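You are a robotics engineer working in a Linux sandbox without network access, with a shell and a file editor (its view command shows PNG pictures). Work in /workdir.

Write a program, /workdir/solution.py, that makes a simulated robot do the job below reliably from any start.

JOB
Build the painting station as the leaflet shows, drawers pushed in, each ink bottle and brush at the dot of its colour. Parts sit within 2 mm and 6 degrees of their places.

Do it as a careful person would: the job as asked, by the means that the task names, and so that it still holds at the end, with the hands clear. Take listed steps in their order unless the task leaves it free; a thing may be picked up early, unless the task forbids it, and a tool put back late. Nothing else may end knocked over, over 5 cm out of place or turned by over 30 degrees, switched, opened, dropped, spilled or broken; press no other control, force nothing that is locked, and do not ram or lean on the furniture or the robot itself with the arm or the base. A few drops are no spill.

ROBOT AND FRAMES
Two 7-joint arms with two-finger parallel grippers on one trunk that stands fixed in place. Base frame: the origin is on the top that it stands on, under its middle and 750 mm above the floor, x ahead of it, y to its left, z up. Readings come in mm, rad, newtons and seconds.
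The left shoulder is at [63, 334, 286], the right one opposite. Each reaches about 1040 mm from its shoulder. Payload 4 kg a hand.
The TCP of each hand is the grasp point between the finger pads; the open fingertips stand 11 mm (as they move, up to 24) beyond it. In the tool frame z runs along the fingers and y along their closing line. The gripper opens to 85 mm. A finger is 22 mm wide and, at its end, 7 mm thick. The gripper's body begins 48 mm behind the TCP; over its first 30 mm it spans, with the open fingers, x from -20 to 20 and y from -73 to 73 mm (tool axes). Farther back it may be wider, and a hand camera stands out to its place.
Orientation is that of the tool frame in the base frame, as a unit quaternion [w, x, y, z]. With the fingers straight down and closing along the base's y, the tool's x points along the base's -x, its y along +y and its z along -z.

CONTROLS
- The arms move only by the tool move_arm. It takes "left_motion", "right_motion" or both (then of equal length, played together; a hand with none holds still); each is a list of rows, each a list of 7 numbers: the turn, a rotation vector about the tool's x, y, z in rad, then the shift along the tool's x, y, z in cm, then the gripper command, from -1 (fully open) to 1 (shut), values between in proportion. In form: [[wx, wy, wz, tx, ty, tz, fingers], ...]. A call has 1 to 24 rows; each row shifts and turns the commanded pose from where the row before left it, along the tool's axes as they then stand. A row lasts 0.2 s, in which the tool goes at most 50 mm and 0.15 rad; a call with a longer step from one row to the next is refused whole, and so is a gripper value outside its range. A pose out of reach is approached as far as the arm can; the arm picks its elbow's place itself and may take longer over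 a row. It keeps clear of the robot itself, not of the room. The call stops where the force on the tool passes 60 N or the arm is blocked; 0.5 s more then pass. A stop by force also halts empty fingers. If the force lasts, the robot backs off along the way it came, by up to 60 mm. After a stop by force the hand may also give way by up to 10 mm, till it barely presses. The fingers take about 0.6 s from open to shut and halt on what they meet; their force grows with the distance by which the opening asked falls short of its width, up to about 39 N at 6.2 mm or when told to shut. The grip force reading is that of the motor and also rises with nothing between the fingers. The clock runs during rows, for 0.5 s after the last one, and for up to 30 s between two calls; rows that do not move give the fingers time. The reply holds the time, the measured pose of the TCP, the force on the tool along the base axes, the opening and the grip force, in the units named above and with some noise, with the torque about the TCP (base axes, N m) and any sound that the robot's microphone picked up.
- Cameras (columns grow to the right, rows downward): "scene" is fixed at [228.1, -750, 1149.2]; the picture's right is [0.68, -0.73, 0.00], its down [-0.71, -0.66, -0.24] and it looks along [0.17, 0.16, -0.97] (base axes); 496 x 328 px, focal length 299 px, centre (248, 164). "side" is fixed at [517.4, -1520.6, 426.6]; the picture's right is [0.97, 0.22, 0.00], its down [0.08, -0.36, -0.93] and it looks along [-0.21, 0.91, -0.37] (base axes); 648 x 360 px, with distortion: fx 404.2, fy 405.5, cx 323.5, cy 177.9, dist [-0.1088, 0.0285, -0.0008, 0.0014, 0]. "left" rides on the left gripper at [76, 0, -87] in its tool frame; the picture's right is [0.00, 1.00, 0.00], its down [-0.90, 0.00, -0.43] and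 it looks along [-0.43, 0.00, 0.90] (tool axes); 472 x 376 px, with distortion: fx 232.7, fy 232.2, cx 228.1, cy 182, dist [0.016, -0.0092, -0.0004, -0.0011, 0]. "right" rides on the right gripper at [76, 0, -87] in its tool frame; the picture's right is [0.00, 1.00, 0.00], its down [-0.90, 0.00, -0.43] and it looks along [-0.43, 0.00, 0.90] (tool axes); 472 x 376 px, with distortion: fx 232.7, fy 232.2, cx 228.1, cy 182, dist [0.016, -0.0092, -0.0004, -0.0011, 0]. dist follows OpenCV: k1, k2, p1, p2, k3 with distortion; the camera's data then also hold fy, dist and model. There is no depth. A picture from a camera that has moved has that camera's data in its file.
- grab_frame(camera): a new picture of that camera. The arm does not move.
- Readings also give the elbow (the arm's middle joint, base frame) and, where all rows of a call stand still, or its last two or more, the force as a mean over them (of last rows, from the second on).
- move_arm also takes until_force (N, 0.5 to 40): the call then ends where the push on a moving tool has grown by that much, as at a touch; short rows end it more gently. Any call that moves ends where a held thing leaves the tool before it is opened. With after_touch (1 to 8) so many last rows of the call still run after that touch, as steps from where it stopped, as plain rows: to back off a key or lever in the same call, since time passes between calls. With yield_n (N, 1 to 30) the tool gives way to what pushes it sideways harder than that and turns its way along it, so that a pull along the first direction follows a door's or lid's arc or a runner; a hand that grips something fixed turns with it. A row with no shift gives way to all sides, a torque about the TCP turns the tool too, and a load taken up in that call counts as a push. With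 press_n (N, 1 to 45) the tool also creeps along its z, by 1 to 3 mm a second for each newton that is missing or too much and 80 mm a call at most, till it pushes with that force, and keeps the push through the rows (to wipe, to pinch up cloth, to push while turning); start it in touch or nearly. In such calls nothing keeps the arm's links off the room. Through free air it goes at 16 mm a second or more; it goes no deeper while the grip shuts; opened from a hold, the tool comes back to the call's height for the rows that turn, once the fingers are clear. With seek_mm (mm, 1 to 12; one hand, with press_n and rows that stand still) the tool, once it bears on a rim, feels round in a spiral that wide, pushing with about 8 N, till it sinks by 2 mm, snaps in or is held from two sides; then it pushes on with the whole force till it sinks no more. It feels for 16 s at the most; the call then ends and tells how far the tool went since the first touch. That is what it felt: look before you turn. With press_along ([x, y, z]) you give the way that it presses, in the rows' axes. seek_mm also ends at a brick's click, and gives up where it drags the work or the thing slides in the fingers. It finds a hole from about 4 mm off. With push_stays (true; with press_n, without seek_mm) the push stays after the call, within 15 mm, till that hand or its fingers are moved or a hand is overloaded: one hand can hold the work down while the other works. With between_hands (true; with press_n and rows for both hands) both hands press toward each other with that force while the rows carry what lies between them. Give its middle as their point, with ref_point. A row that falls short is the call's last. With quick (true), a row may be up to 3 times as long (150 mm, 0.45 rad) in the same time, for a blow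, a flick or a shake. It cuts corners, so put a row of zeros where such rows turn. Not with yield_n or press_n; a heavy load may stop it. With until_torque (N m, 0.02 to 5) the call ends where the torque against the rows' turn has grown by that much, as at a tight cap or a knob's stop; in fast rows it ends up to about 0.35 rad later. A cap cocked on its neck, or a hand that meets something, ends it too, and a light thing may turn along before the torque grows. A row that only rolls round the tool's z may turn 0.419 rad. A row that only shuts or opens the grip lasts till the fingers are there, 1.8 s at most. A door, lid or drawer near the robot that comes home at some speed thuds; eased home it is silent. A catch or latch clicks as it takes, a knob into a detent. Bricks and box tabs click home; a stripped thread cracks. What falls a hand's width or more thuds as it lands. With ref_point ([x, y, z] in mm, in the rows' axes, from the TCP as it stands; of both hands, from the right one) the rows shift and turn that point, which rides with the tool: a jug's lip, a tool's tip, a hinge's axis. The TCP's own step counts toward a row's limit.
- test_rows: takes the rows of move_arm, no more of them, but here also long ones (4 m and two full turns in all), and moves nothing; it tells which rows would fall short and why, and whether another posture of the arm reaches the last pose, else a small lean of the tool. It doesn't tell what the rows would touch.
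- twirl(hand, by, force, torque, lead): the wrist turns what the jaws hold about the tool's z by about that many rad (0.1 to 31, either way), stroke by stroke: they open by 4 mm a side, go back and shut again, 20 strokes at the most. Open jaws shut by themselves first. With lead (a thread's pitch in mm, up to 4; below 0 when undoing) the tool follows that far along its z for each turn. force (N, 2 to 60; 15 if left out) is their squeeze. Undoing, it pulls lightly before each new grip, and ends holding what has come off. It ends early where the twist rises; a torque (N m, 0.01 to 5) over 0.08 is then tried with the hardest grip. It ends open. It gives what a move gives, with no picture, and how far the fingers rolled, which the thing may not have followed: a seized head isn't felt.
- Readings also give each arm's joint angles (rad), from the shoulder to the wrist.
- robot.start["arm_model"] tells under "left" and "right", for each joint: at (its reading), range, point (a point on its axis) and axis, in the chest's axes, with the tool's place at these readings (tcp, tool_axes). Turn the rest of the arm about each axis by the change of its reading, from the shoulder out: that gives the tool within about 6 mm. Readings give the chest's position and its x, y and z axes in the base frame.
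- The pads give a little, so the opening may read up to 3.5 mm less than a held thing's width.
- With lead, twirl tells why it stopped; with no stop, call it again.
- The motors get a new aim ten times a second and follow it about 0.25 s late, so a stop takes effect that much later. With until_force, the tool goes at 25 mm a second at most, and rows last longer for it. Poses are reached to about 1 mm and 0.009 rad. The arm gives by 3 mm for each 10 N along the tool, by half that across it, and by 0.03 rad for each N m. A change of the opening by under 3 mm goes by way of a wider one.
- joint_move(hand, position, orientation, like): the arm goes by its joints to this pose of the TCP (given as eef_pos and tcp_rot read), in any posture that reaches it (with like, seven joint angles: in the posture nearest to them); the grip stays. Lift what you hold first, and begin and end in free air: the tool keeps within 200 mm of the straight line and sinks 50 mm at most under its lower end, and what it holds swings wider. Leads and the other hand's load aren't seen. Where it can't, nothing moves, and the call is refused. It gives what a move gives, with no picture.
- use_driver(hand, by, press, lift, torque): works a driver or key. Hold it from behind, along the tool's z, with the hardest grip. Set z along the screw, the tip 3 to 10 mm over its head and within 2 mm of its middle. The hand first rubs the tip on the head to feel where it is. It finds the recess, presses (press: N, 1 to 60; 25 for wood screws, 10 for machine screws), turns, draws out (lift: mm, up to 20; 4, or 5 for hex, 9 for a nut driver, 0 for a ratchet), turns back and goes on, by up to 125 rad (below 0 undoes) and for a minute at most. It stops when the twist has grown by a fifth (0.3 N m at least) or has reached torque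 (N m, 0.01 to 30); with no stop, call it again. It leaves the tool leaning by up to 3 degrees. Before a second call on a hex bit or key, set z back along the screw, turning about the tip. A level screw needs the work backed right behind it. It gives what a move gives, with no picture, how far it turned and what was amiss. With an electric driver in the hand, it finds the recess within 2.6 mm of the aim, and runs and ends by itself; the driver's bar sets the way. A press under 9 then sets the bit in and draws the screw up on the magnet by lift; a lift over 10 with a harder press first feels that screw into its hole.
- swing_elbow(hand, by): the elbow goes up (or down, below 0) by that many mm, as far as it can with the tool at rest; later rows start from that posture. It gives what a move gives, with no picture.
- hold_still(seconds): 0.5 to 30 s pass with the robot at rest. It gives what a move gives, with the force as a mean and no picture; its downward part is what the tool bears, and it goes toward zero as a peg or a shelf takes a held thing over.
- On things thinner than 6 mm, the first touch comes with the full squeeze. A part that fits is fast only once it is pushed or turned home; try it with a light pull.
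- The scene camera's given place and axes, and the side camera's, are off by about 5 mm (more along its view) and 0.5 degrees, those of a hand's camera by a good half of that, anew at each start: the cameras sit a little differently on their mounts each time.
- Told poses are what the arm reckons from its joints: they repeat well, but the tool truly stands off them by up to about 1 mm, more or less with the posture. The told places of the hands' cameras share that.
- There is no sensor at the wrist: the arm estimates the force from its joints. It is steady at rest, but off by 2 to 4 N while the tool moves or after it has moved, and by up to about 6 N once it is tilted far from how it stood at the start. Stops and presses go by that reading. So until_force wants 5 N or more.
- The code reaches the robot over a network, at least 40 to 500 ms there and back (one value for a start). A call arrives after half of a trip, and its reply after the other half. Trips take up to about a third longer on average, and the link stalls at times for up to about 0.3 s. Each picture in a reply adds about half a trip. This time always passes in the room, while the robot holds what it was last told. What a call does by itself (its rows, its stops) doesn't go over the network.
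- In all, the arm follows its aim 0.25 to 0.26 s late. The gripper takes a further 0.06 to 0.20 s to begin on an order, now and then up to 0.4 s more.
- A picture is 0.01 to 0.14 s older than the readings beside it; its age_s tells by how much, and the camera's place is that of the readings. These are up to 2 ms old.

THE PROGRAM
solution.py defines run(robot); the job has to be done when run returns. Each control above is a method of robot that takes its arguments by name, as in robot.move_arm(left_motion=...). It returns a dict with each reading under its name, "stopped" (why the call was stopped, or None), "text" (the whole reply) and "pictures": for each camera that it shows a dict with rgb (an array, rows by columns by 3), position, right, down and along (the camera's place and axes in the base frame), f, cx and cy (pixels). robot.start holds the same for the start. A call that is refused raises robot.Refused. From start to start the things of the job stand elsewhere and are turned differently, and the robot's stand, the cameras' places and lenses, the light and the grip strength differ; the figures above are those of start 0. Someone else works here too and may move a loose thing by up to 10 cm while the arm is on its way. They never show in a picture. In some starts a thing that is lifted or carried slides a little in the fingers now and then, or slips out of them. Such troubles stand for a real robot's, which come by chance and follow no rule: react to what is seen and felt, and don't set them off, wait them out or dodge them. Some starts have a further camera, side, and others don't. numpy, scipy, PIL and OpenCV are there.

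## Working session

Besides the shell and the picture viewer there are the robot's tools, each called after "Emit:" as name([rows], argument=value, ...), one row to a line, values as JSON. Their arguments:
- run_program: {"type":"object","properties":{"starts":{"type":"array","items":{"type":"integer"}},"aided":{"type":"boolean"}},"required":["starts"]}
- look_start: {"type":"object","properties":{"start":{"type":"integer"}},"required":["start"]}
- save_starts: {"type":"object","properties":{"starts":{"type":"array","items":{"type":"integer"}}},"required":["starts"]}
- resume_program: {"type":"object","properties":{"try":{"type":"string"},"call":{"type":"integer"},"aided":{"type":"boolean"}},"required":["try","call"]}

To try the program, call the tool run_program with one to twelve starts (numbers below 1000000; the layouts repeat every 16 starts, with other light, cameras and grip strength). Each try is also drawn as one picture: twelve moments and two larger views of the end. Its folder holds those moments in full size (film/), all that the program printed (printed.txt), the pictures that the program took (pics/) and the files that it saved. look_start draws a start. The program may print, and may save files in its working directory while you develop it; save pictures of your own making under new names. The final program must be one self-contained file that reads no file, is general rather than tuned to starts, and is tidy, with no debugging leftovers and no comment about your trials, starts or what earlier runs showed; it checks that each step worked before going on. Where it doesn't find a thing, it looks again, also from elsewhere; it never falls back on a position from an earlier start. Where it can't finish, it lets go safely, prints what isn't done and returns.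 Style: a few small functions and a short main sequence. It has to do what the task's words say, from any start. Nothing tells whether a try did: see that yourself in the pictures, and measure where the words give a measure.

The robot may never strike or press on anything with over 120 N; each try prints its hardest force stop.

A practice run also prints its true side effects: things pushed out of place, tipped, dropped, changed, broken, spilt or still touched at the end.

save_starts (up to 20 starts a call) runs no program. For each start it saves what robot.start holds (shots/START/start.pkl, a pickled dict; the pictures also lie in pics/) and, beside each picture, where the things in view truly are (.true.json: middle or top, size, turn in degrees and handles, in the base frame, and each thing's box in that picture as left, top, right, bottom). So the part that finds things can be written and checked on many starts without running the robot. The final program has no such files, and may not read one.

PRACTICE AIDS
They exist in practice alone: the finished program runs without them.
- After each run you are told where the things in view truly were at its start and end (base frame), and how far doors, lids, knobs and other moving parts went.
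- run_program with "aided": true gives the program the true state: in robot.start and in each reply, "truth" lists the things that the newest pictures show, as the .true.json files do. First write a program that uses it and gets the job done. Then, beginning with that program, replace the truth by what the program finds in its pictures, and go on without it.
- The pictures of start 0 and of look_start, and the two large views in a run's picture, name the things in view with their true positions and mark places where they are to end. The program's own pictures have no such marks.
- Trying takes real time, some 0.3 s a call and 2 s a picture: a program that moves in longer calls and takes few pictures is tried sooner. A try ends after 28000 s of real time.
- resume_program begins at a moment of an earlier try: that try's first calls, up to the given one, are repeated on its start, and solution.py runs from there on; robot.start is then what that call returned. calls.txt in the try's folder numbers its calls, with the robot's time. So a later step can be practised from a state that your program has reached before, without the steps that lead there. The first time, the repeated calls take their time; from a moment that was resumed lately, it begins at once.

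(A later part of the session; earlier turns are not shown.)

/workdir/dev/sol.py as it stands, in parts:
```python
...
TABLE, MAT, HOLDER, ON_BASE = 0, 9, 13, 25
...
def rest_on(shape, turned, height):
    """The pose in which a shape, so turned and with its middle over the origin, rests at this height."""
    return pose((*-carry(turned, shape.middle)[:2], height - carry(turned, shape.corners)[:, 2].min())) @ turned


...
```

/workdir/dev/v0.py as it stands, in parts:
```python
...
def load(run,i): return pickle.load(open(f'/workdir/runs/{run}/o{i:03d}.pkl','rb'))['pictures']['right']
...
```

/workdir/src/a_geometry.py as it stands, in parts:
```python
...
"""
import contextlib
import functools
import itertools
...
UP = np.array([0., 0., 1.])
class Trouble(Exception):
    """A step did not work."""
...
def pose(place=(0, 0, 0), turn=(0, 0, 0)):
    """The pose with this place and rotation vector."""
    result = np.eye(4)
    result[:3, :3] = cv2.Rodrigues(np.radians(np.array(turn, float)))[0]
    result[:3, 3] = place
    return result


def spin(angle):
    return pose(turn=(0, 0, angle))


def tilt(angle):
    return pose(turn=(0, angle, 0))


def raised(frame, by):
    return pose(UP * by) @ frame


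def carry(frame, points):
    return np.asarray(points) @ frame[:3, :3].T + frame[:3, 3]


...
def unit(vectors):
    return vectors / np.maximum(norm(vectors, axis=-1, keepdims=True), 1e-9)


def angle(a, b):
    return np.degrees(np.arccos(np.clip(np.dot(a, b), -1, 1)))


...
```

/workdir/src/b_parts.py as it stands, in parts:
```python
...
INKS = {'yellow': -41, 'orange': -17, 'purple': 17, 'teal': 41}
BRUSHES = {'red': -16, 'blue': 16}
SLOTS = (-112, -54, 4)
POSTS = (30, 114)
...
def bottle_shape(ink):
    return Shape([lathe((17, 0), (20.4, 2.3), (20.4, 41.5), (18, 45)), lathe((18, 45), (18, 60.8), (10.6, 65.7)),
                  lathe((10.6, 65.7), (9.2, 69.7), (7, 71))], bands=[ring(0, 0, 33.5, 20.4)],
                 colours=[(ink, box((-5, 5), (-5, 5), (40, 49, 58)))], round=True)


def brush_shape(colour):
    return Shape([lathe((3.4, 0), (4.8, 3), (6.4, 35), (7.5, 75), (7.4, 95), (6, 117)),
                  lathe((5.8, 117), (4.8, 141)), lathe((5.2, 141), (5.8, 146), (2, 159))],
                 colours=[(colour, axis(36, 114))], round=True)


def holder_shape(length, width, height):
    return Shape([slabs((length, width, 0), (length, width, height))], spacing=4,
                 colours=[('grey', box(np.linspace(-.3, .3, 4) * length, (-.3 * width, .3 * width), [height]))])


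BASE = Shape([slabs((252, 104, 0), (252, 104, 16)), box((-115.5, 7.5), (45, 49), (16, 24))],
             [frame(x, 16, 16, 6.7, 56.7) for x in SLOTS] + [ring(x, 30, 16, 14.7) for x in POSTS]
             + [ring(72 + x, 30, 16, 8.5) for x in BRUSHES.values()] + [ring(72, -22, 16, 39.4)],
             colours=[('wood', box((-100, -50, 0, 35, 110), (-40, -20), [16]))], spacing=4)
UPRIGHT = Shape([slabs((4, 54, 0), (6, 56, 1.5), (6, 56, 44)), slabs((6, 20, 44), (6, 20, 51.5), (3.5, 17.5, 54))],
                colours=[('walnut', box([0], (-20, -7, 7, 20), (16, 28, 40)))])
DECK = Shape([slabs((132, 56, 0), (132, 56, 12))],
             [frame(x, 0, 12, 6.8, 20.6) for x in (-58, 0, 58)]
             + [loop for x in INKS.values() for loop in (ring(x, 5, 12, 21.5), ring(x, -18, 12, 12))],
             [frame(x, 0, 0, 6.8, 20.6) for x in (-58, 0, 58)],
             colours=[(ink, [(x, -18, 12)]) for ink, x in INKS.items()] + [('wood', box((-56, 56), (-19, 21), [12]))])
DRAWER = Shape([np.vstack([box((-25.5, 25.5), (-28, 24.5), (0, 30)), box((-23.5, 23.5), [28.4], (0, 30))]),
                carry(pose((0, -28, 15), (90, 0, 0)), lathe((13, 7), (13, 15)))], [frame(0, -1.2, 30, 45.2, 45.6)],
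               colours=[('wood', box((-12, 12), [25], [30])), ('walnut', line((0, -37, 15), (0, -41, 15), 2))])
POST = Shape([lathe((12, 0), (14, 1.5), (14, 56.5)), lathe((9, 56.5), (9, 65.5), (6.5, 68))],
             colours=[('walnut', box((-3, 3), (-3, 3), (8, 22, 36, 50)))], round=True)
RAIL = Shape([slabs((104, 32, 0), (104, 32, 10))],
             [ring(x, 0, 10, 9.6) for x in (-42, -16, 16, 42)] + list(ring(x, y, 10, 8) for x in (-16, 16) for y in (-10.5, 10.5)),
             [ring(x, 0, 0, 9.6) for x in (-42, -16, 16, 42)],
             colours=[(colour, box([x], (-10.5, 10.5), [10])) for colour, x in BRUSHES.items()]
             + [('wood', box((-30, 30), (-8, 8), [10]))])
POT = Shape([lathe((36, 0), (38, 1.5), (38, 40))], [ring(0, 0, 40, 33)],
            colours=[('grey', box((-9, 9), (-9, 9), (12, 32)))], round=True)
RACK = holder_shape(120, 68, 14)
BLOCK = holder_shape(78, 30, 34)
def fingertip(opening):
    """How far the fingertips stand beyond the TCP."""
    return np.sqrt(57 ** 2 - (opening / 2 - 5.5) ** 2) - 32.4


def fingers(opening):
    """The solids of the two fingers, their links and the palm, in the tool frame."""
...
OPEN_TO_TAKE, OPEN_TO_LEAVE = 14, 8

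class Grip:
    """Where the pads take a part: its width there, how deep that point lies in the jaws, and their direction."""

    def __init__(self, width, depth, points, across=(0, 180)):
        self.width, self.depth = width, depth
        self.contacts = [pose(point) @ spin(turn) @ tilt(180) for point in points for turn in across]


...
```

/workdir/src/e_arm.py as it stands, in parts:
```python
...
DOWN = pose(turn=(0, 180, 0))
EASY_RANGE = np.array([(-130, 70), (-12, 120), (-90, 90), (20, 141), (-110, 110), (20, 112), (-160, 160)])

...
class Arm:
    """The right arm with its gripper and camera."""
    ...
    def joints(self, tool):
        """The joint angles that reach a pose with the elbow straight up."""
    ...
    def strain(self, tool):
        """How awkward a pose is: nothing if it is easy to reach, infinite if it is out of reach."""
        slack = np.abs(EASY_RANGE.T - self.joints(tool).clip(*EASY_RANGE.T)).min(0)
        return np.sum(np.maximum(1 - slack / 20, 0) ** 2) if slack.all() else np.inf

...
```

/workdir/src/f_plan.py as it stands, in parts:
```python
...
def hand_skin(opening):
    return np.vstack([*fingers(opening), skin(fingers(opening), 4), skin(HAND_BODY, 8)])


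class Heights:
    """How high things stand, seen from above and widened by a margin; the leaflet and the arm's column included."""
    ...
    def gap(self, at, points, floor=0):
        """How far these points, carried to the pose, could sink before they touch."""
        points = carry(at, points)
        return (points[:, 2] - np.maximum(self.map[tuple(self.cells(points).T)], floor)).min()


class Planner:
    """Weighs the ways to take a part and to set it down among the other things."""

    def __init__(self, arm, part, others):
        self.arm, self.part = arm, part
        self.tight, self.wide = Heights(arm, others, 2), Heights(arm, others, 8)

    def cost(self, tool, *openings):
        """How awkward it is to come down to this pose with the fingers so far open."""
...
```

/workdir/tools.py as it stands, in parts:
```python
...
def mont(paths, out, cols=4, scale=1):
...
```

```bash
cd /workdir && python - <<'E'
p='/workdir/src/b_parts.py'; s=open(p).read()
s=s[:s.index('class Grip:')]+'''def grips(width, depth, points, turns=(0,)):
    """Ways to take a part: its width, how deep in the jaws the pads' aim lies, and that aim as a pose in the part."""
    return [(width, depth, pose(point) @ spin(turn) @ tilt(180)) for point in points for turn in turns]


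class Thing:
    """Something on the table; a part also has a goal on the station, into which it sinks by so much."""

    def __init__(self, name, shape, goal=(0, 0, 0), sink=0, grips=()):
        self.name, self.shape, self.goal, self.sink, self.grips = name, shape, pose(goal), sink, grips
        self.turns = [spin(turn) for turn in range(0, 360, 15 if shape.round else 180 if shape is UPRIGHT else 360)]
        self.at, self.fitted = None, False


def leaflet():
    """The parts in the order in which the leaflet fits them."""
    drawer_grips = grips(51, 11, [(0, -16, 21)], (90, -90)) + grips(71.4, 9, [(0, -7.3, 15)], (0, 180))
    return [*(Thing('upright', UPRIGHT, (x, 16, 6), 10, grips(56, 11, [(0, 0, 35)])) for x in SLOTS),
            Thing('deck', DECK, (-54, 16, 50), 10, grips(56, 7, [(0, 0, 8), (-25, 0, 8), (25, 0, 8)], (0, 180))),
            *(Thing('drawer', DRAWER, (x, 16.6, 16), 0, drawer_grips) for x in (-83, -25)),
            *(Thing('post', POST, (x, 30, 6), 10, grips(14, 14, [(0, 0, 44)])) for x in POSTS),
            Thing('rail', RAIL, (72, 30, 62.5), 11.5, grips(32, 6, [(0, 0, 7), (-20, 0, 7), (20, 0, 7)], (0, 180))),
            Thing('water pot', POT, (72, -22, 10), 6, grips(38, 11, [(0, 0, 29)])),
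            *(Thing(f'{ink} bottle', bottle_shape(ink), (x - 54, 21, 56), 6, grips(20.4, 10, [(0, 0, 32)]))
              for ink, x in INKS.items()),
            *(Thing(f'{colour} brush', brush_shape(colour), (72 + x, 30, 6), 66.5, grips(7.5, 12, [(0, 0, 94)]))
              for colour, x in BRUSHES.items())]


'''
open(p,'w').write(s)
p='/workdir/src/f_plan.py'; s=open(p).read()
s=s[:s.index('class Planner:')]+'''# A move: what it costs, the tool's pose at the grasp, the part's pose in the tool, its width there, and its target.
Move = collections.namedtuple('Move', 'cost tool hold width target', defaults=(np.inf, None, None, None, None))


def cheapest(moves):
    return min(moves, key=lambda move: move.cost, default=Move())


def hangs_down(tool):
    """Whether the fingers point downward and close about level."""
    return tool[2, 2] < -.42 and abs(tool[2, 1]) < .52


class Planner:
    """Weighs the ways to take a part and to set it down among the other things."""

    def __init__(self, arm, part, others):
        self.arm, self.part = arm, part
        self.tight, self.wide = Heights(arm, others, 2), Heights(arm, others, 8)

    def cost(self, tool, *openings):
        """How awkward it is to come down to this pose with the fingers so far open."""
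        strain = self.arm.strain(tool) + self.arm.strain(raised(tool, 100)) / 2 if hangs_down(tool) else np.inf
        if strain == np.inf or min(self.tight.gap(tool, hand_skin(opening)) for opening in openings) < 1:
            return np.inf
        crowded = self.wide.gap(tool, hand_skin(max(openings))) < 0
        return strain + crowded + (angle(tool[:3, 2], -UP) / 25) ** 2

    def grasp(self, at, own, width, depth, aim, lean):
        """The grasp of the part at this pose, as deep as the ground allows."""
        tool = at @ aim @ tilt(lean) @ pose(UP * (depth - fingertip(width)))
        if not hangs_down(tool):
            return Move()
        pads = np.vstack(fingers(width)[0:3:2])
        tool = raised(tool, max(0, 1.5 - self.tight.gap(tool, pads)))
        bite = (at @ aim)[2, 3] - carry(tool, pads)[:, 2].min()
        if bite < 1 or own.gap(tool, hand_skin(width + OPEN_TO_TAKE)) < 4:
            return Move()
        detour = abs(self.arm.joints(tool)[6] - self.arm.angles[6]) / 300
        off_centre = norm(aim[:2, 3]) / 25 + abs(tool[2, 1]) * 4
        cost = self.cost(tool, width, width + OPEN_TO_TAKE) + detour + off_centre + 3 / bite
        return Move(cost, tool, inv(tool) @ at, width)

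    def grasps(self, at):
        """The best grasp for each way of holding the part that lies at this pose."""
        own = Heights(self.arm, [(self.part.shape, at)], 2)
        if self.part.shape.round:
            at = at @ spin(np.degrees(np.arctan2(at[2, 1], at[2, 0])))
        found = [cheapest(self.grasp(at @ turn, own, *grip, lean) for turn in self.part.turns)
                 for grip in self.part.grips for lean in range(-180, 180, 15)]
        return [move for move in found if move.cost < np.inf]

    def best(self, grasps, target):
        """The cheapest move from one of the grasps to the target."""
        moves = []
        for move, turn in itertools.product(grasps, self.part.turns):
            cost = self.cost(target @ turn @ inv(move.hold), move.width, move.width + OPEN_TO_LEAVE)
            if cost < np.inf:
                end_on = max(0, 25 - angle(unit(carry(inv(move.hold), self.arm.camera.mount[:3, 3])), UP)) / 8
                moves.append(move._replace(cost=move.cost + cost + end_on, target=target @ turn))
        return cheapest(moves)

    def rests(self):
        """Poses in which the part can rest on a free stretch of the mat, in easy reach."""
        shape = self.part.shape
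        room = cv2.distanceTransform((np.abs(self.tight.map - MAT) < 1).astype(np.uint8), cv2.DIST_L2, 5) * Heights.CELL
        x, y = np.indices(room.shape) * Heights.CELL + Heights.CORNER[:, None, None]
        unease = np.abs(np.hypot(x - self.arm.shoulder[0], y - self.arm.shoulder[1]) - 450)
        best = np.argmax(np.minimum(room, shape.radius + 40) - unease / 10)
        return [pose((x.flat[best], y.flat[best], 0)) @ spin(yaw) @ rest_on(shape, turned, MAT) for turned in shape.rests
                for yaw in range(0, 360, 360 if shape.round and abs(turned[2, 2]) > .9 else 45)]

    def move(self, goals):
        """The part's next move: to one of its goals, earlier ones preferred, or else to a handier rest on the way."""
        def to_goal(grasps):
            moves = [self.best(grasps, goal) for goal in goals]
            return cheapest(move._replace(cost=move.cost + k / 2) for k, move in enumerate(moves))

        grasps = [self.grasps(self.part.at)]
        plans = [to_goal(grasps[0])]
        if plans[0].cost > 7:
            rests = self.rests()
            grasps += map(self.grasps, rests)
            plans += map(to_goal, grasps[1:])
            hops = [[self.best(choice, rest) for rest in rests] for choice in grasps]
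            for _ in range(3):
                plans = [cheapest([plan, *(hop._replace(cost=hop.cost + 3 + then.cost) for hop, then in zip(row, plans[1:]))])
                         for plan, row in zip(plans, hops)]
        if plans[0].cost == np.inf:
            raise Trouble('no grip reaches it')
        return plans[0]


'''
open(p,'w').write(s)
p='/workdir/src/a_geometry.py'; s=open(p).read()
s=s.replace("import contextlib\n","import collections\nimport contextlib\n")
open(p,'w').write(s)
p='/workdir/src/e_arm.py'; s=open(p).read()
s=s.replace("(20, 141)","(20, 143)").replace("slack / 20, 0) ** 2)","slack / (20, 15, 20, 10, 20, 15, 20), 0) ** 2)")
open(p,'w').write(s)
E
cd dev; cat > t12.py <<'E'
from h import *
class R: start=pickle.load(open('/workdir/shots/0/start.pkl','rb'))
for k in (map(int,sys.argv[1:]) if sys.argv[1:] else range(15)):
    t0=time.time(); a=Arm(R); W=pickle.load(open(f'world{k}.pkl','rb')); m=W['mat']
    mat=(holder_shape(m[0][0]*2,m[0][1]*2,9),m[1])
    P=leaflet(); T=[Thing('base',BASE),Thing('rack',RACK),Thing('block',BLOCK)]+P
    for t,at in zip(T,W['at']): t.at=at
    out=[]
    for p in P:
        for n in range(4):
            pl=Planner(a,p,[mat]+[(t.shape,t.at) for t in T if t is not p])
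            goals=[T[0].at@p.goal@pose((0,-y,0)) for y in ((34,41,48) if p.shape is DRAWER else (0,))]
            try: mv=pl.move(goals)
            except Trouble as e: out.append(f'{p.name} FAIL'); p.at=T[0].at@p.goal; break
            g,tg=mv.tool,mv.target; pt=tg@inv(mv.hold); fin=[i for i,x in enumerate(goals) if np.allclose(tg[:3,3],x[:3,3])]
            t1,t2=angle(g[:3,2],-UP),angle(pt[:3,2],-UP)
            if not fin or max(t1,t2)>17+15*('brush' in p.name) or mv.cost>6 or fin[0]: out.append(f"{p.name[:3]}{p.name.split()[-1][:2]} {t1:.0f}/{t2:.0f} {mv.cost:.1f}"+(' relay' if not fin else f' g{fin[0]}' if fin[0] else ''))
            p.at=T[0].at@p.goal if fin else tg
            if fin: break
    print(k,round(time.time()-t0),'; '.join(out),flush=True)
E
export OMP_NUM_THREADS=1 OPENBLAS_NUM_THREADS=1; (python t12.py 0 1 2 3 4 5 6 & python t12.py 7 8 9 10 11 12 13 14; wait)
```

```text
7 11 dradr 1/0 6.9 relay; dradr 15/15 3.3 g2; dradr 0/0 6.9 relay; dradr 15/15 2.9 g2
8 8 dradr 15/15 3.6 g2; dradr 0/0 2.1 g1; pospo 15/15 5.6 relay
0 20 decde 0/0 5.0 relay; dradr 15/15 7.1 relay; dradr 0/0 1.9 g1; post FAIL; purple bottle FAIL
1 3 
9 9 drawer FAIL; dradr 12/15 7.7 relay; dradr 15/15 3.1 g2
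10 6 dradr 1/0 6.7 relay; dradr 15/15 3.0 g2; raira 21/15 2.3; purbo 30/30 4.4
2 10 dradr 0/0 5.6 relay; pospo 15/15 5.8 relay; raira 23/15 4.2
3 7 pospo 15/15 5.9 relay
11 14 dradr 7/15 6.1 relay; raira 15/15 6.5 relay; purple bottle FAIL
4 12 pospo 15/15 6.4 relay; raira 37/30 9.0 relay
12 6 dradr 0/0 5.5 relay
5 10 dradr 7/15 6.0 relay; dradr 0/0 2.4 g2; pospo 15/15 6.2 relay
13 10 dradr 0/0 5.0 relay; dradr 0/0 2.1 g2; pospo 15/15 6.2 relay
6 8 dradr 0/0 1.5 g1; pospo 15/15 6.0 relay; watpo 30/30 3.8
14 10 dradr 0/0 3.1 g1; dradr 0/0 5.3 relay; dradr 0/0 1.5 g1; purple bottle FAIL
```

```bash
cd /workdir/dev && cat > t14.py <<'E'
from h import *
class R: start=pickle.load(open('/workdir/shots/0/start.pkl','rb'))
a=Arm(R); ims=[]
for k,i in [tuple(map(int,s.split(','))) for s in sys.argv[1:]]:
    W=pickle.load(open(f'world{k}.pkl','rb')); m=W['mat']; mat=(holder_shape(m[0][0]*2,m[0][1]*2,9),m[1])
    P=leaflet(); T=[Thing('base',BASE),Thing('rack',RACK),Thing('block',BLOCK)]+P
    for t,at in zip(T,W['at']): t.at=at
    for p in P[:i]: p.at=T[0].at@p.goal
    p=P[i]; pl=Planner(a,p,[mat]+[(t.shape,t.at) for t in T if t is not p])
    print(k,p.name,p.at[:3,3],p.at[:3,2],p.at[:3,0])
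    goals=[T[0].at@p.goal@pose((0,-48*(p.shape is DRAWER),0))@u for u in p.turns]
    G=pl.grasps(p.at)
    if os.environ.get('REST'): G=pl.grasps(pl.rests()[0])
    for c,t,h,w,_ in G:
        o=[(a.strain(g@inv(h)),a.strain(raised(g@inv(h),100)),pl.tight.gap(g@inv(h),hand_skin(w+8)),*a.joints(g@inv(h)).round()) for g in goals]
        print('  %.1f tilt %.0f'%(c,angle(t[:3,2],-UP)),'rel',round(angle(h[:3,2],-UP)),'place',np.array(sorted(o,key=lambda x:min(x[0]+x[1],20)+(x[2]<1)*9)[0]).round(1))
    im=cv2.applyColorMap(np.clip(np.sqrt(Heights(a,[mat]+[(t.shape,t.at) for t in T],2).map[130:400,80:580])*20,0,255).astype(np.uint8),cv2.COLORMAP_TURBO); ims.append(im)
cv2.imwrite('/workdir/v/a.png',mont(ims,2))
E
python t14.py 0,6 9,4 14,12 4,8; REST=1 python t14.py 0,6 9,4 14,12 4,8
```

```text
0 post [ 270.28 -408.9     9.  ] [ 0. -0.  1.] [ 1.   -0.02 -0.  ]
  6.4 tilt 60 rel 60 place [  0.    0.  -26.6 -35.   60.    0.   93.   18.   86.    9. ]
  3.9 tilt 45 rel 45 place [  0.    0.  -17.3 -64.   50.    0.   99.   -7.   76.   -5. ]
  2.0 tilt 30 rel 30 place [  0.   0.  -9. -63.  40.   0. 111.  -7.  59.  -7.]
  1.0 tilt 15 rel 15 place [  0.    0.    0.4 -60.   30.    0.  124.   -6.   40.   -9. ]
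  1.6 tilt 15 rel 15 place [   0.1    0.   -28.1  -41.    27.     0.   132.    24.    32.  -145. ]
9 drawer [ 291.33 -816.64    8.53] [-0.01 -0.    1.  ] [-0.48  0.88  0.  ]
  4.6 tilt 45 rel 45 place [   inf    inf  -18.8 -105.    65.     0.   167.  -123.    54.    69. ]
  2.9 tilt 30 rel 30 place [   inf    inf    7.3  -76.    42.     0.   166.  -136.    45.    41. ]
  1.9 tilt 15 rel 15 place [   inf    inf    9.1  -50.    24.     0.   157.  -133.    16.     3. ]
  1.7 tilt 0 rel 0 place [   inf    0.2   11.5  -34.    23.     0.   145.    -0.    12.  -146. ]
  2.1 tilt 15 rel 15 place [   inf    inf   -1.5  -25.    29.     0.   133.    12.    32.  -166. ]
  3.2 tilt 30 rel 30 place [   inf    inf   -5.9  -20.    38.     0.   121.    13.    50.  -171. ]
  5.0 tilt 45 rel 45 place [   inf    inf  -12.8  -17.    49.     0.   109.    13.    66.  -173. ]
  2.6 tilt 30 rel 30 place [  0.    0.   -5.1 -20.   38.    0.  121.   13.   50.    9. ]
  1.5 tilt 15 rel 15 place [  0.    0.   -1.5 -25.   29.    0.  133.   12.   32.   14. ]
  1.1 tilt 0 rel 0 place [  inf   0.1  11.5 -34.   23.    0.  145.   -0.   12.   34. ]
  1.3 tilt 15 rel 15 place [   inf    inf    9.1  -50.    24.     0.   157.  -133.    16.  -177. ]
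  2.3 tilt 30 rel 30 place [   inf    inf    7.3  -76.    42.     0.   166.  -136.    45.  -139. ]
  4.0 tilt 45 rel 45 place [   inf    inf  -18.8 -105.    65.     0.   167.  -123.    54.  -111. ]
  1.4 tilt 15 rel 15 place [  inf   0.8 -40.  -13.   27.    0.  151.   96.   15.    8. ]
  1.1 tilt 0 rel 0 place [  inf   0.1 -37.4 -32.   25.    0.  144.   -0.   10.  123. ]
14 purple bottle [ 484.28 -952.05   10.66] [-0.03 -1.   -0.  ] [ 0.  0. -1.]
4 rail [ 457.   -205.16    7.08] [-0.01  0.14  0.99] [ 0.63  0.77 -0.11]
  3.4 tilt 37 rel 30 place [  inf   0.9  48.9  -5.   21.    0.  152.   84.   30.   14. ]
  4.1 tilt 37 rel 30 place [  inf   0.9  47.5 -11.   21.    0.  152.   90.   29.   14. ]
  2.8 tilt 22 rel 15 place [  inf   0.1  47.9 -31.   15.    0.  145.   47.   17.   78. ]
0 post [ 270.28 -408.9     9.  ] [ 0. -0.  1.] [ 1.   -0.02 -0.  ]
  6.3 tilt 60 rel 60 place [  0.    0.  -26.6 -35.   60.    0.   93.   18.   86.    9. ]
  3.8 tilt 45 rel 45 place [  0.    0.  -17.3 -64.   50.    0.   99.   -7.   76.   -5. ]
  1.9 tilt 30 rel 30 place [  0.   0.  -9. -63.  40.   0. 111.  -7.  59.  -7.]
  0.7 tilt 15 rel 15 place [  0.    0.    0.4 -60.   30.    0.  124.   -6.   40.   -9. ]
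  0.2 tilt 0 rel 0 place [  inf   0.   13.9 -56.   22.    0.  138.    0.   20.  -19. ]
  0.6 tilt 15 rel 15 place [   0.1    0.   -28.1  -41.    27.     0.   132.    24.    32.  -145. ]
  1.6 tilt 30 rel 30 place [   0.9    0.   -29.4  -26.    33.     0.   130.    39.    41.  -159. ]
  3.6 tilt 45 rel 45 place [   inf    inf -174.9   -2.    90.     0.   180.   136.   102.   102. ]
  6.4 tilt 60 rel 60 place [   inf    inf -253.6   32.   114.     0.   175.   124.    86.    66. ]
9 drawer [ 291.33 -816.64    8.53] [-0.01 -0.    1.  ] [-0.48  0.88  0.  ]
  2.7 tilt 30 rel 30 place [   inf    inf    7.3  -76.    42.     0.   166.  -136.    45.    41. ]
  1.6 tilt 15 rel 15 place [   inf    inf    9.1  -50.    24.     0.   157.  -133.    16.     3. ]
  1.3 tilt 0 rel 0 place [   inf    0.2   11.5  -34.    23.     0.   145.    -0.    12.  -146. ]
  2.4 tilt 15 rel 15 place [   inf    inf   -1.5  -25.    29.     0.   133.    12.    32.  -166. ]
  3.8 tilt 30 rel 30 place [   inf    inf   -5.9  -20.    38.     0.   121.    13.    50.  -171. ]
  4.4 tilt 30 rel 30 place [  0.    0.   -5.1 -20.   38.    0.  121.   13.   50.    9. ]
  3.0 tilt 15 rel 15 place [  0.    0.   -1.5 -25.   29.    0.  133.   12.   32.   14. ]
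  2.2 tilt 0 rel 0 place [  inf   0.1  11.5 -34.   23.    0.  145.   -0.   12.   34. ]
  3.3 tilt 15 rel 15 place [   inf    inf    9.1  -50.    24.     0.   157.  -133.    16.  -177. ]
  2.3 tilt 30 rel 30 place [ inf  inf -42.   9.  36.   0. 153.  97.  30. -18.]
  1.2 tilt 15 rel 15 place [  inf   0.8 -40.  -13.   27.    0.  151.   96.   15.    8. ]
  0.7 tilt 0 rel 0 place [  inf   0.1 -37.4 -32.   25.    0.  144.   -0.   10.  123. ]
  0.9 tilt 15 rel 15 place [  1.1   0.1 -40.  -46.   30.    0.  136.  -23.   27.  158. ]
  2.1 tilt 30 rel 30 place [  inf   0.8 -42.  -55.   38.    0.  126.  -24.   44.  167. ]
  5.0 tilt 45 rel 45 place [  inf   inf -42.7 -60.   48.    0.  115.  -24.   60.  171. ]
  5.3 tilt 45 rel 45 place [  0.    0.  -42.7 -60.   48.    0.  115.  -24.   60.   -9. ]
  3.5 tilt 30 rel 30 place [  0.   0. -42. -55.  38.   0. 126. -24.  44. -13.]
  1.5 tilt 15 rel 15 place [  0.3   0.  -40.  -46.   30.    0.  136.  -23.   27.  -22. ]
  1.3 tilt 0 rel 0 place [  inf   0.1 -37.4 -32.   25.    0.  144.   -0.   10.  -57. ]
  1.8 tilt 15 rel 15 place [   inf    0.8  -40.   -13.    27.     0.   151.    96.    15.  -172. ]
  2.9 tilt 30 rel 30 place [ inf  inf -42.   9.  36.   0. 153.  97.  30. 162.]
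  5.3 tilt 45 rel 45 place [  inf   inf -42.6  26.   49.    0.  149.   83.   40.  155. ]
14 purple bottle [ 484.28 -952.05   10.66] [-0.03 -1.   -0.  ] [ 0.  0. -1.]
  3.8 tilt 45 rel 45 place [  0.    0.   10.9 -26.   45.    0.  100.   28.   74.   22. ]
  2.0 tilt 30 rel 30 place [  0.    0.   11.7 -32.   35.    0.  109.   24.   61.   28. ]
  0.8 tilt 15 rel 15 place [  0.    0.   13.5 -66.   24.    0.  121.  -21.   41.  -54. ]
  0.3 tilt 0 rel 0 place [  0.    0.   15.9 -52.   21.    0.  124.    1.   35.  -85. ]
  0.6 tilt 15 rel 15 place [   0.     0.    13.4  -38.    23.     0.   124.    25.    38.  -120. ]
  1.7 tilt 30 rel 30 place [   0.     0.    11.7  -23.    26.     0.   130.    50.    41.  -142. ]
  3.8 tilt 45 rel 45 place [   0.7    0.1   11.   -16.    39.     0.   118.    45.    60.  -157. ]
  6.7 tilt 60 rel 60 place [   inf    0.6   11.2  -10.    50.     0.   113.    47.    71.  -166. ]
4 rail [ 457.   -205.16    7.08] [-0.01  0.14  0.99] [ 0.63  0.77 -0.11]
  2.2 tilt 30 rel 30 place [  0.    0.   48.6 -61.   33.    0.  116.  -16.   59.  -17. ]
  1.0 tilt 15 rel 15 place [  0.    0.   48.7 -54.   24.    0.  127.  -12.   43.  -25. ]
  0.6 tilt 0 rel 0 place [  0.5   0.   48.7 -44.   17.    0.  137.    0.   26.  -46. ]
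  0.9 tilt 15 rel 15 place [   inf    0.2   48.7  -27.    14.     0.   146.    47.    18.  -107. ]
  2.0 tilt 30 rel 30 place [   inf    0.9   48.6   -5.    21.     0.   153.    84.    30.  -166. ]
  1.5 tilt 15 rel 15 place [  inf   0.2  48.7 -27.   14.    0.  146.   47.   18.   73. ]
  1.2 tilt 0 rel 0 place [  0.5   0.   48.7 -44.   17.    0.  137.    0.   26.  134. ]
  1.6 tilt 15 rel 15 place [  0.6   0.3  48.7 -54.   24.    0.  127.  -12.   43.  155. ]
  2.8 tilt 30 rel 30 place [  inf   0.9  48.6 -61.   33.    0.  116.  -16.   59.  163. ]
  4.8 tilt 45 rel 45 place [  inf   inf  45.4 -65.   44.    0.  105.  -17.   73.  167. ]
  3.0 tilt 30 rel 30 place [  0.    0.   47.5 -62.   35.    0.  113.  -15.   61.  -16. ]
  1.9 tilt 15 rel 15 place [  0.    0.   48.7 -56.   25.    0.  124.  -11.   44.  -24. ]
  1.4 tilt 0 rel 0 place [  0.3   0.   48.7 -47.   18.    0.  135.    0.   27.  -43. ]
  1.7 tilt 15 rel 15 place [   inf    0.1   48.7  -31.    15.     0.   145.    47.    18.  -102. ]
  2.8 tilt 30 rel 30 place [   inf    0.9   48.6  -11.    21.     0.   152.    89.    29.  -166. ]
  4.7 tilt 45 rel 45 place [  inf   inf  37.8  10.   36.    0.  155.   93.   44.  164. ]
  2.3 tilt 15 rel 15 place [  inf   0.1  48.7 -31.   15.    0.  145.   47.   18.   78. ]
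  2.0 tilt 0 rel 0 place [  0.3   0.   48.7 -47.   18.    0.  135.    0.   27.  137. ]
  2.5 tilt 15 rel 15 place [  0.7   0.4  48.7 -56.   25.    0.  124.  -11.   44.  156. ]
  3.6 tilt 30 rel 30 place [  inf   0.9  47.5 -62.   35.    0.  113.  -15.   61.  164. ]
  5.6 tilt 45 rel 45 place [  inf   inf  31.1 -66.   46.    0.  102.  -17.   76.  167. ]
  3.0 tilt 30 rel 30 place [  0.    0.   48.6 -59.   32.    0.  119.  -17.   57.  -17. ]
  1.8 tilt 15 rel 15 place [  0.    0.   48.7 -52.   22.    0.  130.  -14.   41.  -26. ]
  1.4 tilt 0 rel 0 place [  0.9   0.   48.8 -40.   16.    0.  139.    0.   25.  -49. ]
  1.7 tilt 15 rel 15 place [   inf    0.4   48.7  -22.    14.     0.   148.    47.    19.  -112. ]
  2.8 tilt 30 rel 30 place [   inf    1.    48.6    1.    21.     0.   153.    78.    31.  -167. ]
  2.3 tilt 15 rel 15 place [  inf   0.4  48.7 -22.   14.    0.  148.   47.   19.   68. ]
  2.0 tilt 0 rel 0 place [  0.9   0.   48.8 -40.   16.    0.  139.    0.   25.  131. ]
  2.4 tilt 15 rel 15 place [  0.5   0.2  48.7 -52.   22.    0.  130.  -14.   41.  154. ]
  3.6 tilt 30 rel 30 place [  inf   0.8  48.6 -59.   32.    0.  119.  -17.   57.  163. ]
  5.6 tilt 45 rel 45 place [  inf   inf  37.8 -64.   43.    0.  109.  -18.   71.  168. ]Traceback (most recent call last):
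  File "/workdir/dev/t14.py", line 18, in <module>
    cv2.imwrite('/workdir/v/a.png',mont(ims,2))
                                   ~~~~^^^^^^^
  File "/workdir/tools.py", line 10, in mont
    cv2.imwrite(out,M)
    ~~~~~~~~~~~^^^^^^^
cv2.error: OpenCV(4.12.0) :-1: error: (-5:Bad argument) in function 'imwrite'
> Overload resolution failed:
>  - Expected 'filename' to be a str or path-like object
>  - Expected 'filename' to be a str or path-like object

Traceback (most recent call last):
  File "/workdir/dev/t14.py", line 18, in <module>
    cv2.imwrite('/workdir/v/a.png',mont(ims,2))
                                   ~~~~^^^^^^^
  File "/workdir/tools.py", line 10, in mont
    cv2.imwrite(out,M)
    ~~~~~~~~~~~^^^^^^^
cv2.error: OpenCV(4.12.0) :-1: error: (-5:Bad argument) in function 'imwrite'
> Overload resolution failed:
>  - Expected 'filename' to be a str or path-like object
>  - Expected 'filename' to be a str or path-like object
```

View /workdir/v/a.png

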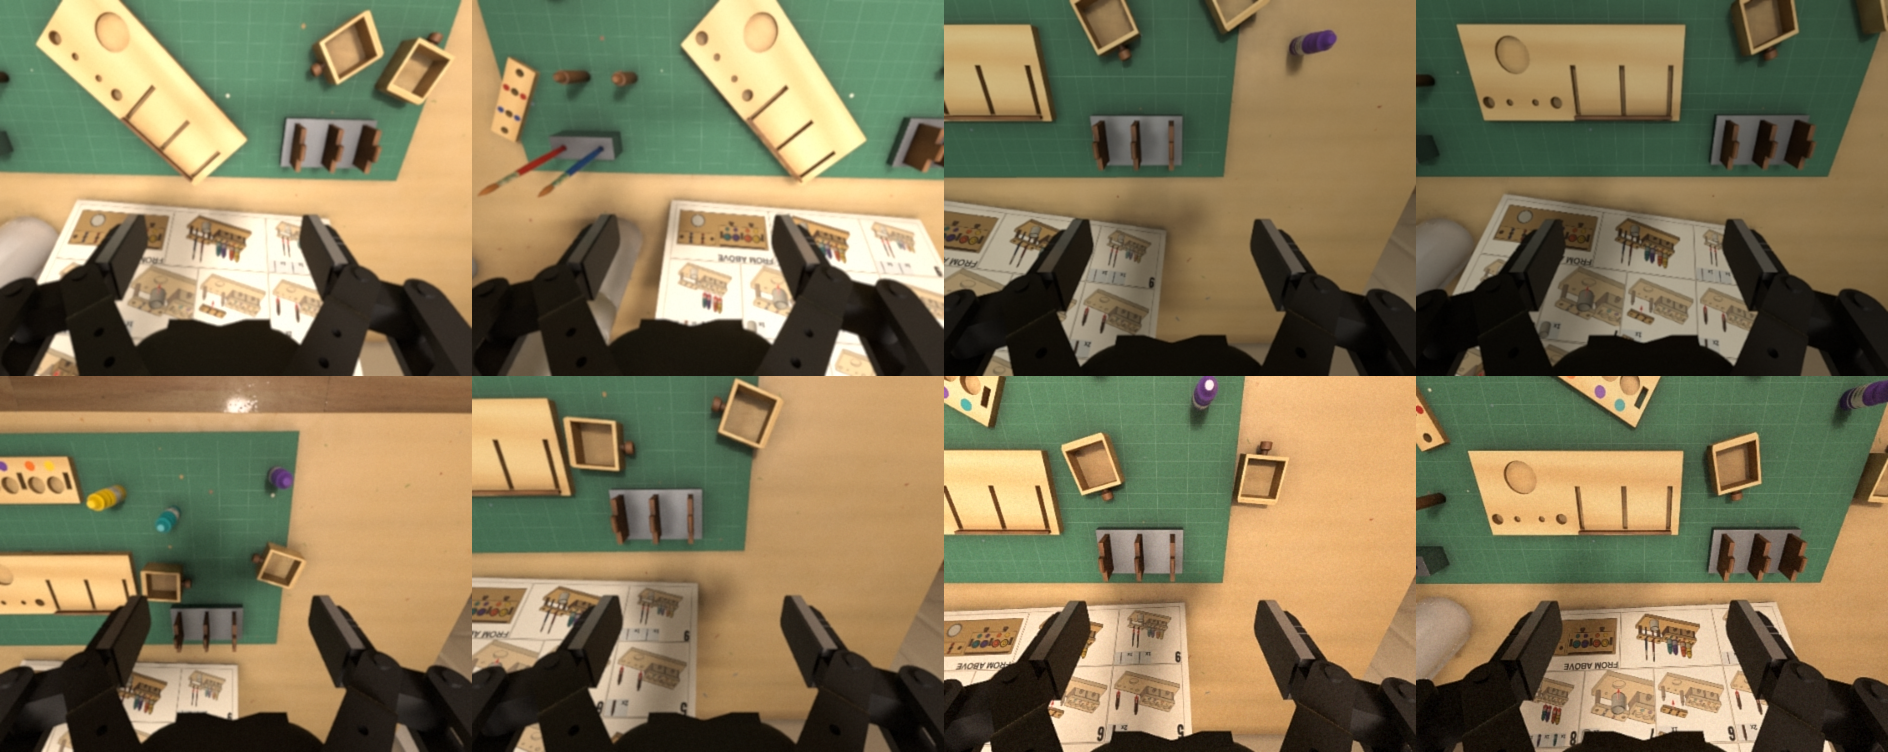

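```bash
cd /workdir && python - <<'E'
p='/workdir/src/f_plan.py'; s=open(p).read()
s=s.replace("own = Heights(self.arm, [(self.part.shape, at)], 2)","own = Heights(self.arm, [(self.part.shape, raised(at, 4))], 2)")
s=s.replace("OPEN_TO_TAKE)) < 4:","OPEN_TO_TAKE)) < 0:")
s=s.replace("for lean in range(-180, 180, 15)]","for lean in (-8, 8, *range(-180, 180, 15))]")
s=s.replace('''    def best(self, grasps, target):
        """The cheapest move from one of the grasps to the target."""
        moves = []
        for move, turn in itertools.product(grasps, self.part.turns):
            cost = self.cost(target @ turn @ inv(move.hold), move.width, move.width + OPEN_TO_LEAVE)
''','''    def best(self, grasps, target, *via):
        """The cheapest move from one of the grasps to the target."""
        moves = []
        for move, turn in itertools.product(grasps, self.part.turns):
            cost = max(self.cost(at @ turn @ inv(move.hold), move.width, move.width + OPEN_TO_LEAVE) for at in (target, *via))
''')
s=s.replace("moves = [self.best(grasps, goal) for goal in goals]","moves = [self.best(grasps, *goal) for goal in goals]")
s=s.replace("move.cost + k / 2","move.cost + .7 * k")
open(p,'w').write(s)
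p='/workdir/src/e_arm.py'; s=open(p).read()
s=s.replace("(20, 112)","(10, 112)")
open(p,'w').write(s)
p='/workdir/dev/t12.py'; s=open(p).read()
s=s.replace("goals=[T[0].at@p.goal@pose((0,-y,0)) for y in ((34,41,48) if p.shape is DRAWER else (0,))]","goals=[[T[0].at@p.goal@pose((0,-y,0)) for y in ys] for ys in (((34,61),(41,61),(48,61)) if p.shape is DRAWER else ((0,),))]").replace("x[:3,3])]","x[0][:3,3])]")
open(p,'w').write(s)
E
cat tools.py | head -12; cd dev; export OMP_NUM_THREADS=1 OPENBLAS_NUM_THREADS=1; (python t12.py 0 1 2 3 4 5 6 & python t12.py 7 8 9 10 11 12 13 14; wait) | sort -n
```

```text
import cv2, numpy as np, sys, json, pickle
def mont(paths, out, cols=4, scale=1):
    ims=[cv2.imread(p) if isinstance(p,str) else p for p in paths]
    ims=[cv2.resize(i,None,fx=scale,fy=scale,interpolation=cv2.INTER_CUBIC) for i in ims if i is not None]
    h=max(i.shape[0] for i in ims); w=max(i.shape[1] for i in ims)
    rows=(len(ims)+cols-1)//cols
    M=np.zeros((rows*h,cols*w,3),np.uint8)
    for k,i in enumerate(ims):
        M[k//cols*h:k//cols*h+i.shape[0],k%cols*w:k%cols*w+i.shape[1]]=i
    cv2.imwrite(out,M)
def crop(p,out,box,scale):
    i=cv2.imread(p)[box[1]:box[3],box[0]:box[2]]
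0 20 dradr 8/8 5.9 relay; dradr 0/0 1.6 g1; purbo 30/30 14.6 relay; purbo 45/45 8.1
1 5 
2 4 dradr 8/8 3.0 g1
3 5 
4 5 
5 9 dradr 7/15 5.9 relay
6 5 dradr 0/0 1.8 g1; watpo 30/30 3.8
7 11 dradr 1/0 6.2 relay
8 4 dradr 0/0 1.9 g1
9 9 dradr 8/8 6.4 relay; dradr 8/8 1.9 g1
10 9 dradr 1/0 5.2 relay; purbo 30/30 4.4
11 20 dradr 3/8 5.1 relay; raira 15/15 5.7 relay; purple bottle FAIL
12 9 dradr 0/0 5.0 relay
13 9 dradr 0/0 6.0 relay
14 18 dradr 0/0 3.2 g1; dradr 0/0 5.4 relay; dradr 0/0 1.6 g1; purbo 30/30 14.1 relay; purbo 45/45 7.6
```

```bash
cd /workdir/dev && sed -i "s/^cv2.imwrite.*/mont(ims,'\/workdir\/v\/a.png',2)/" t14.py && cat >> t14.py <<'E'
if os.environ.get('DP'):
    rs=pl.rests(); print(rs[0][:3,3])
    for r in rs:
        g=pl.grasps(r); print(r[:3,2].round(1),len(g),'from start %.1f'%pl.best(G,r).cost,'to stand %.1f'%pl.best(g,rs[0]).cost,'to goal %.1f'%pl.best(g,T[0].at@p.goal).cost)
E
DP=1 python t14.py 11,12
```

```text
11 purple bottle [ 388.23 -975.66   10.73] [-0.05 -1.    0.  ] [ 0.04 -0.   -1.  ]
  5.2 tilt 45 rel 135 place [   inf    inf -209.3  -71.   113.     0.    32.   -60.   164.   -45. ]
  2.6 tilt 30 rel 120 place [   inf    inf -190.3  -72.   107.     0.    30.   -46.   158.   -35. ]
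  1.7 tilt 15 rel 105 place [   0.     0.  -114.6   -0.    89.     0.   118.    69.    96.   -27. ]
  1.0 tilt 15 rel 105 place [   0.3    0.4 -330.2 -118.    92.     0.   122.   -72.    96.  -147. ]
  2.0 tilt 30 rel 120 place [   inf    inf -130.1   -6.   106.     0.   116.    72.   115.   133. ]
  3.6 tilt 45 rel 135 place [  inf   inf -209.  -20.  113.    0.  103.   72.  135.  128.]
[ 404. -620.    9.]
[0. 0. 1.] 11 from start inf to stand 0.3 to goal 0.3
[1. 0. 0.] 11 from start inf to stand 8.2 to goal 8.2
[0.7 0.7 0. ] 13 from start inf to stand 7.1 to goal 7.1
[0. 1. 0.] 13 from start inf to stand 7.6 to goal 8.6
[-0.7  0.7  0. ] 3 from start inf to stand inf to goal inf
[-1.  0.  0.] 11 from start inf to stand 9.0 to goal 10.0
[-0.7 -0.7  0. ] 13 from start inf to stand 8.5 to goal 9.5
[-0. -1.  0.] 13 from start inf to stand 8.5 to goal 8.5
[ 0.7 -0.7  0. ] 3 from start inf to stand 9.0 to goal inf
```

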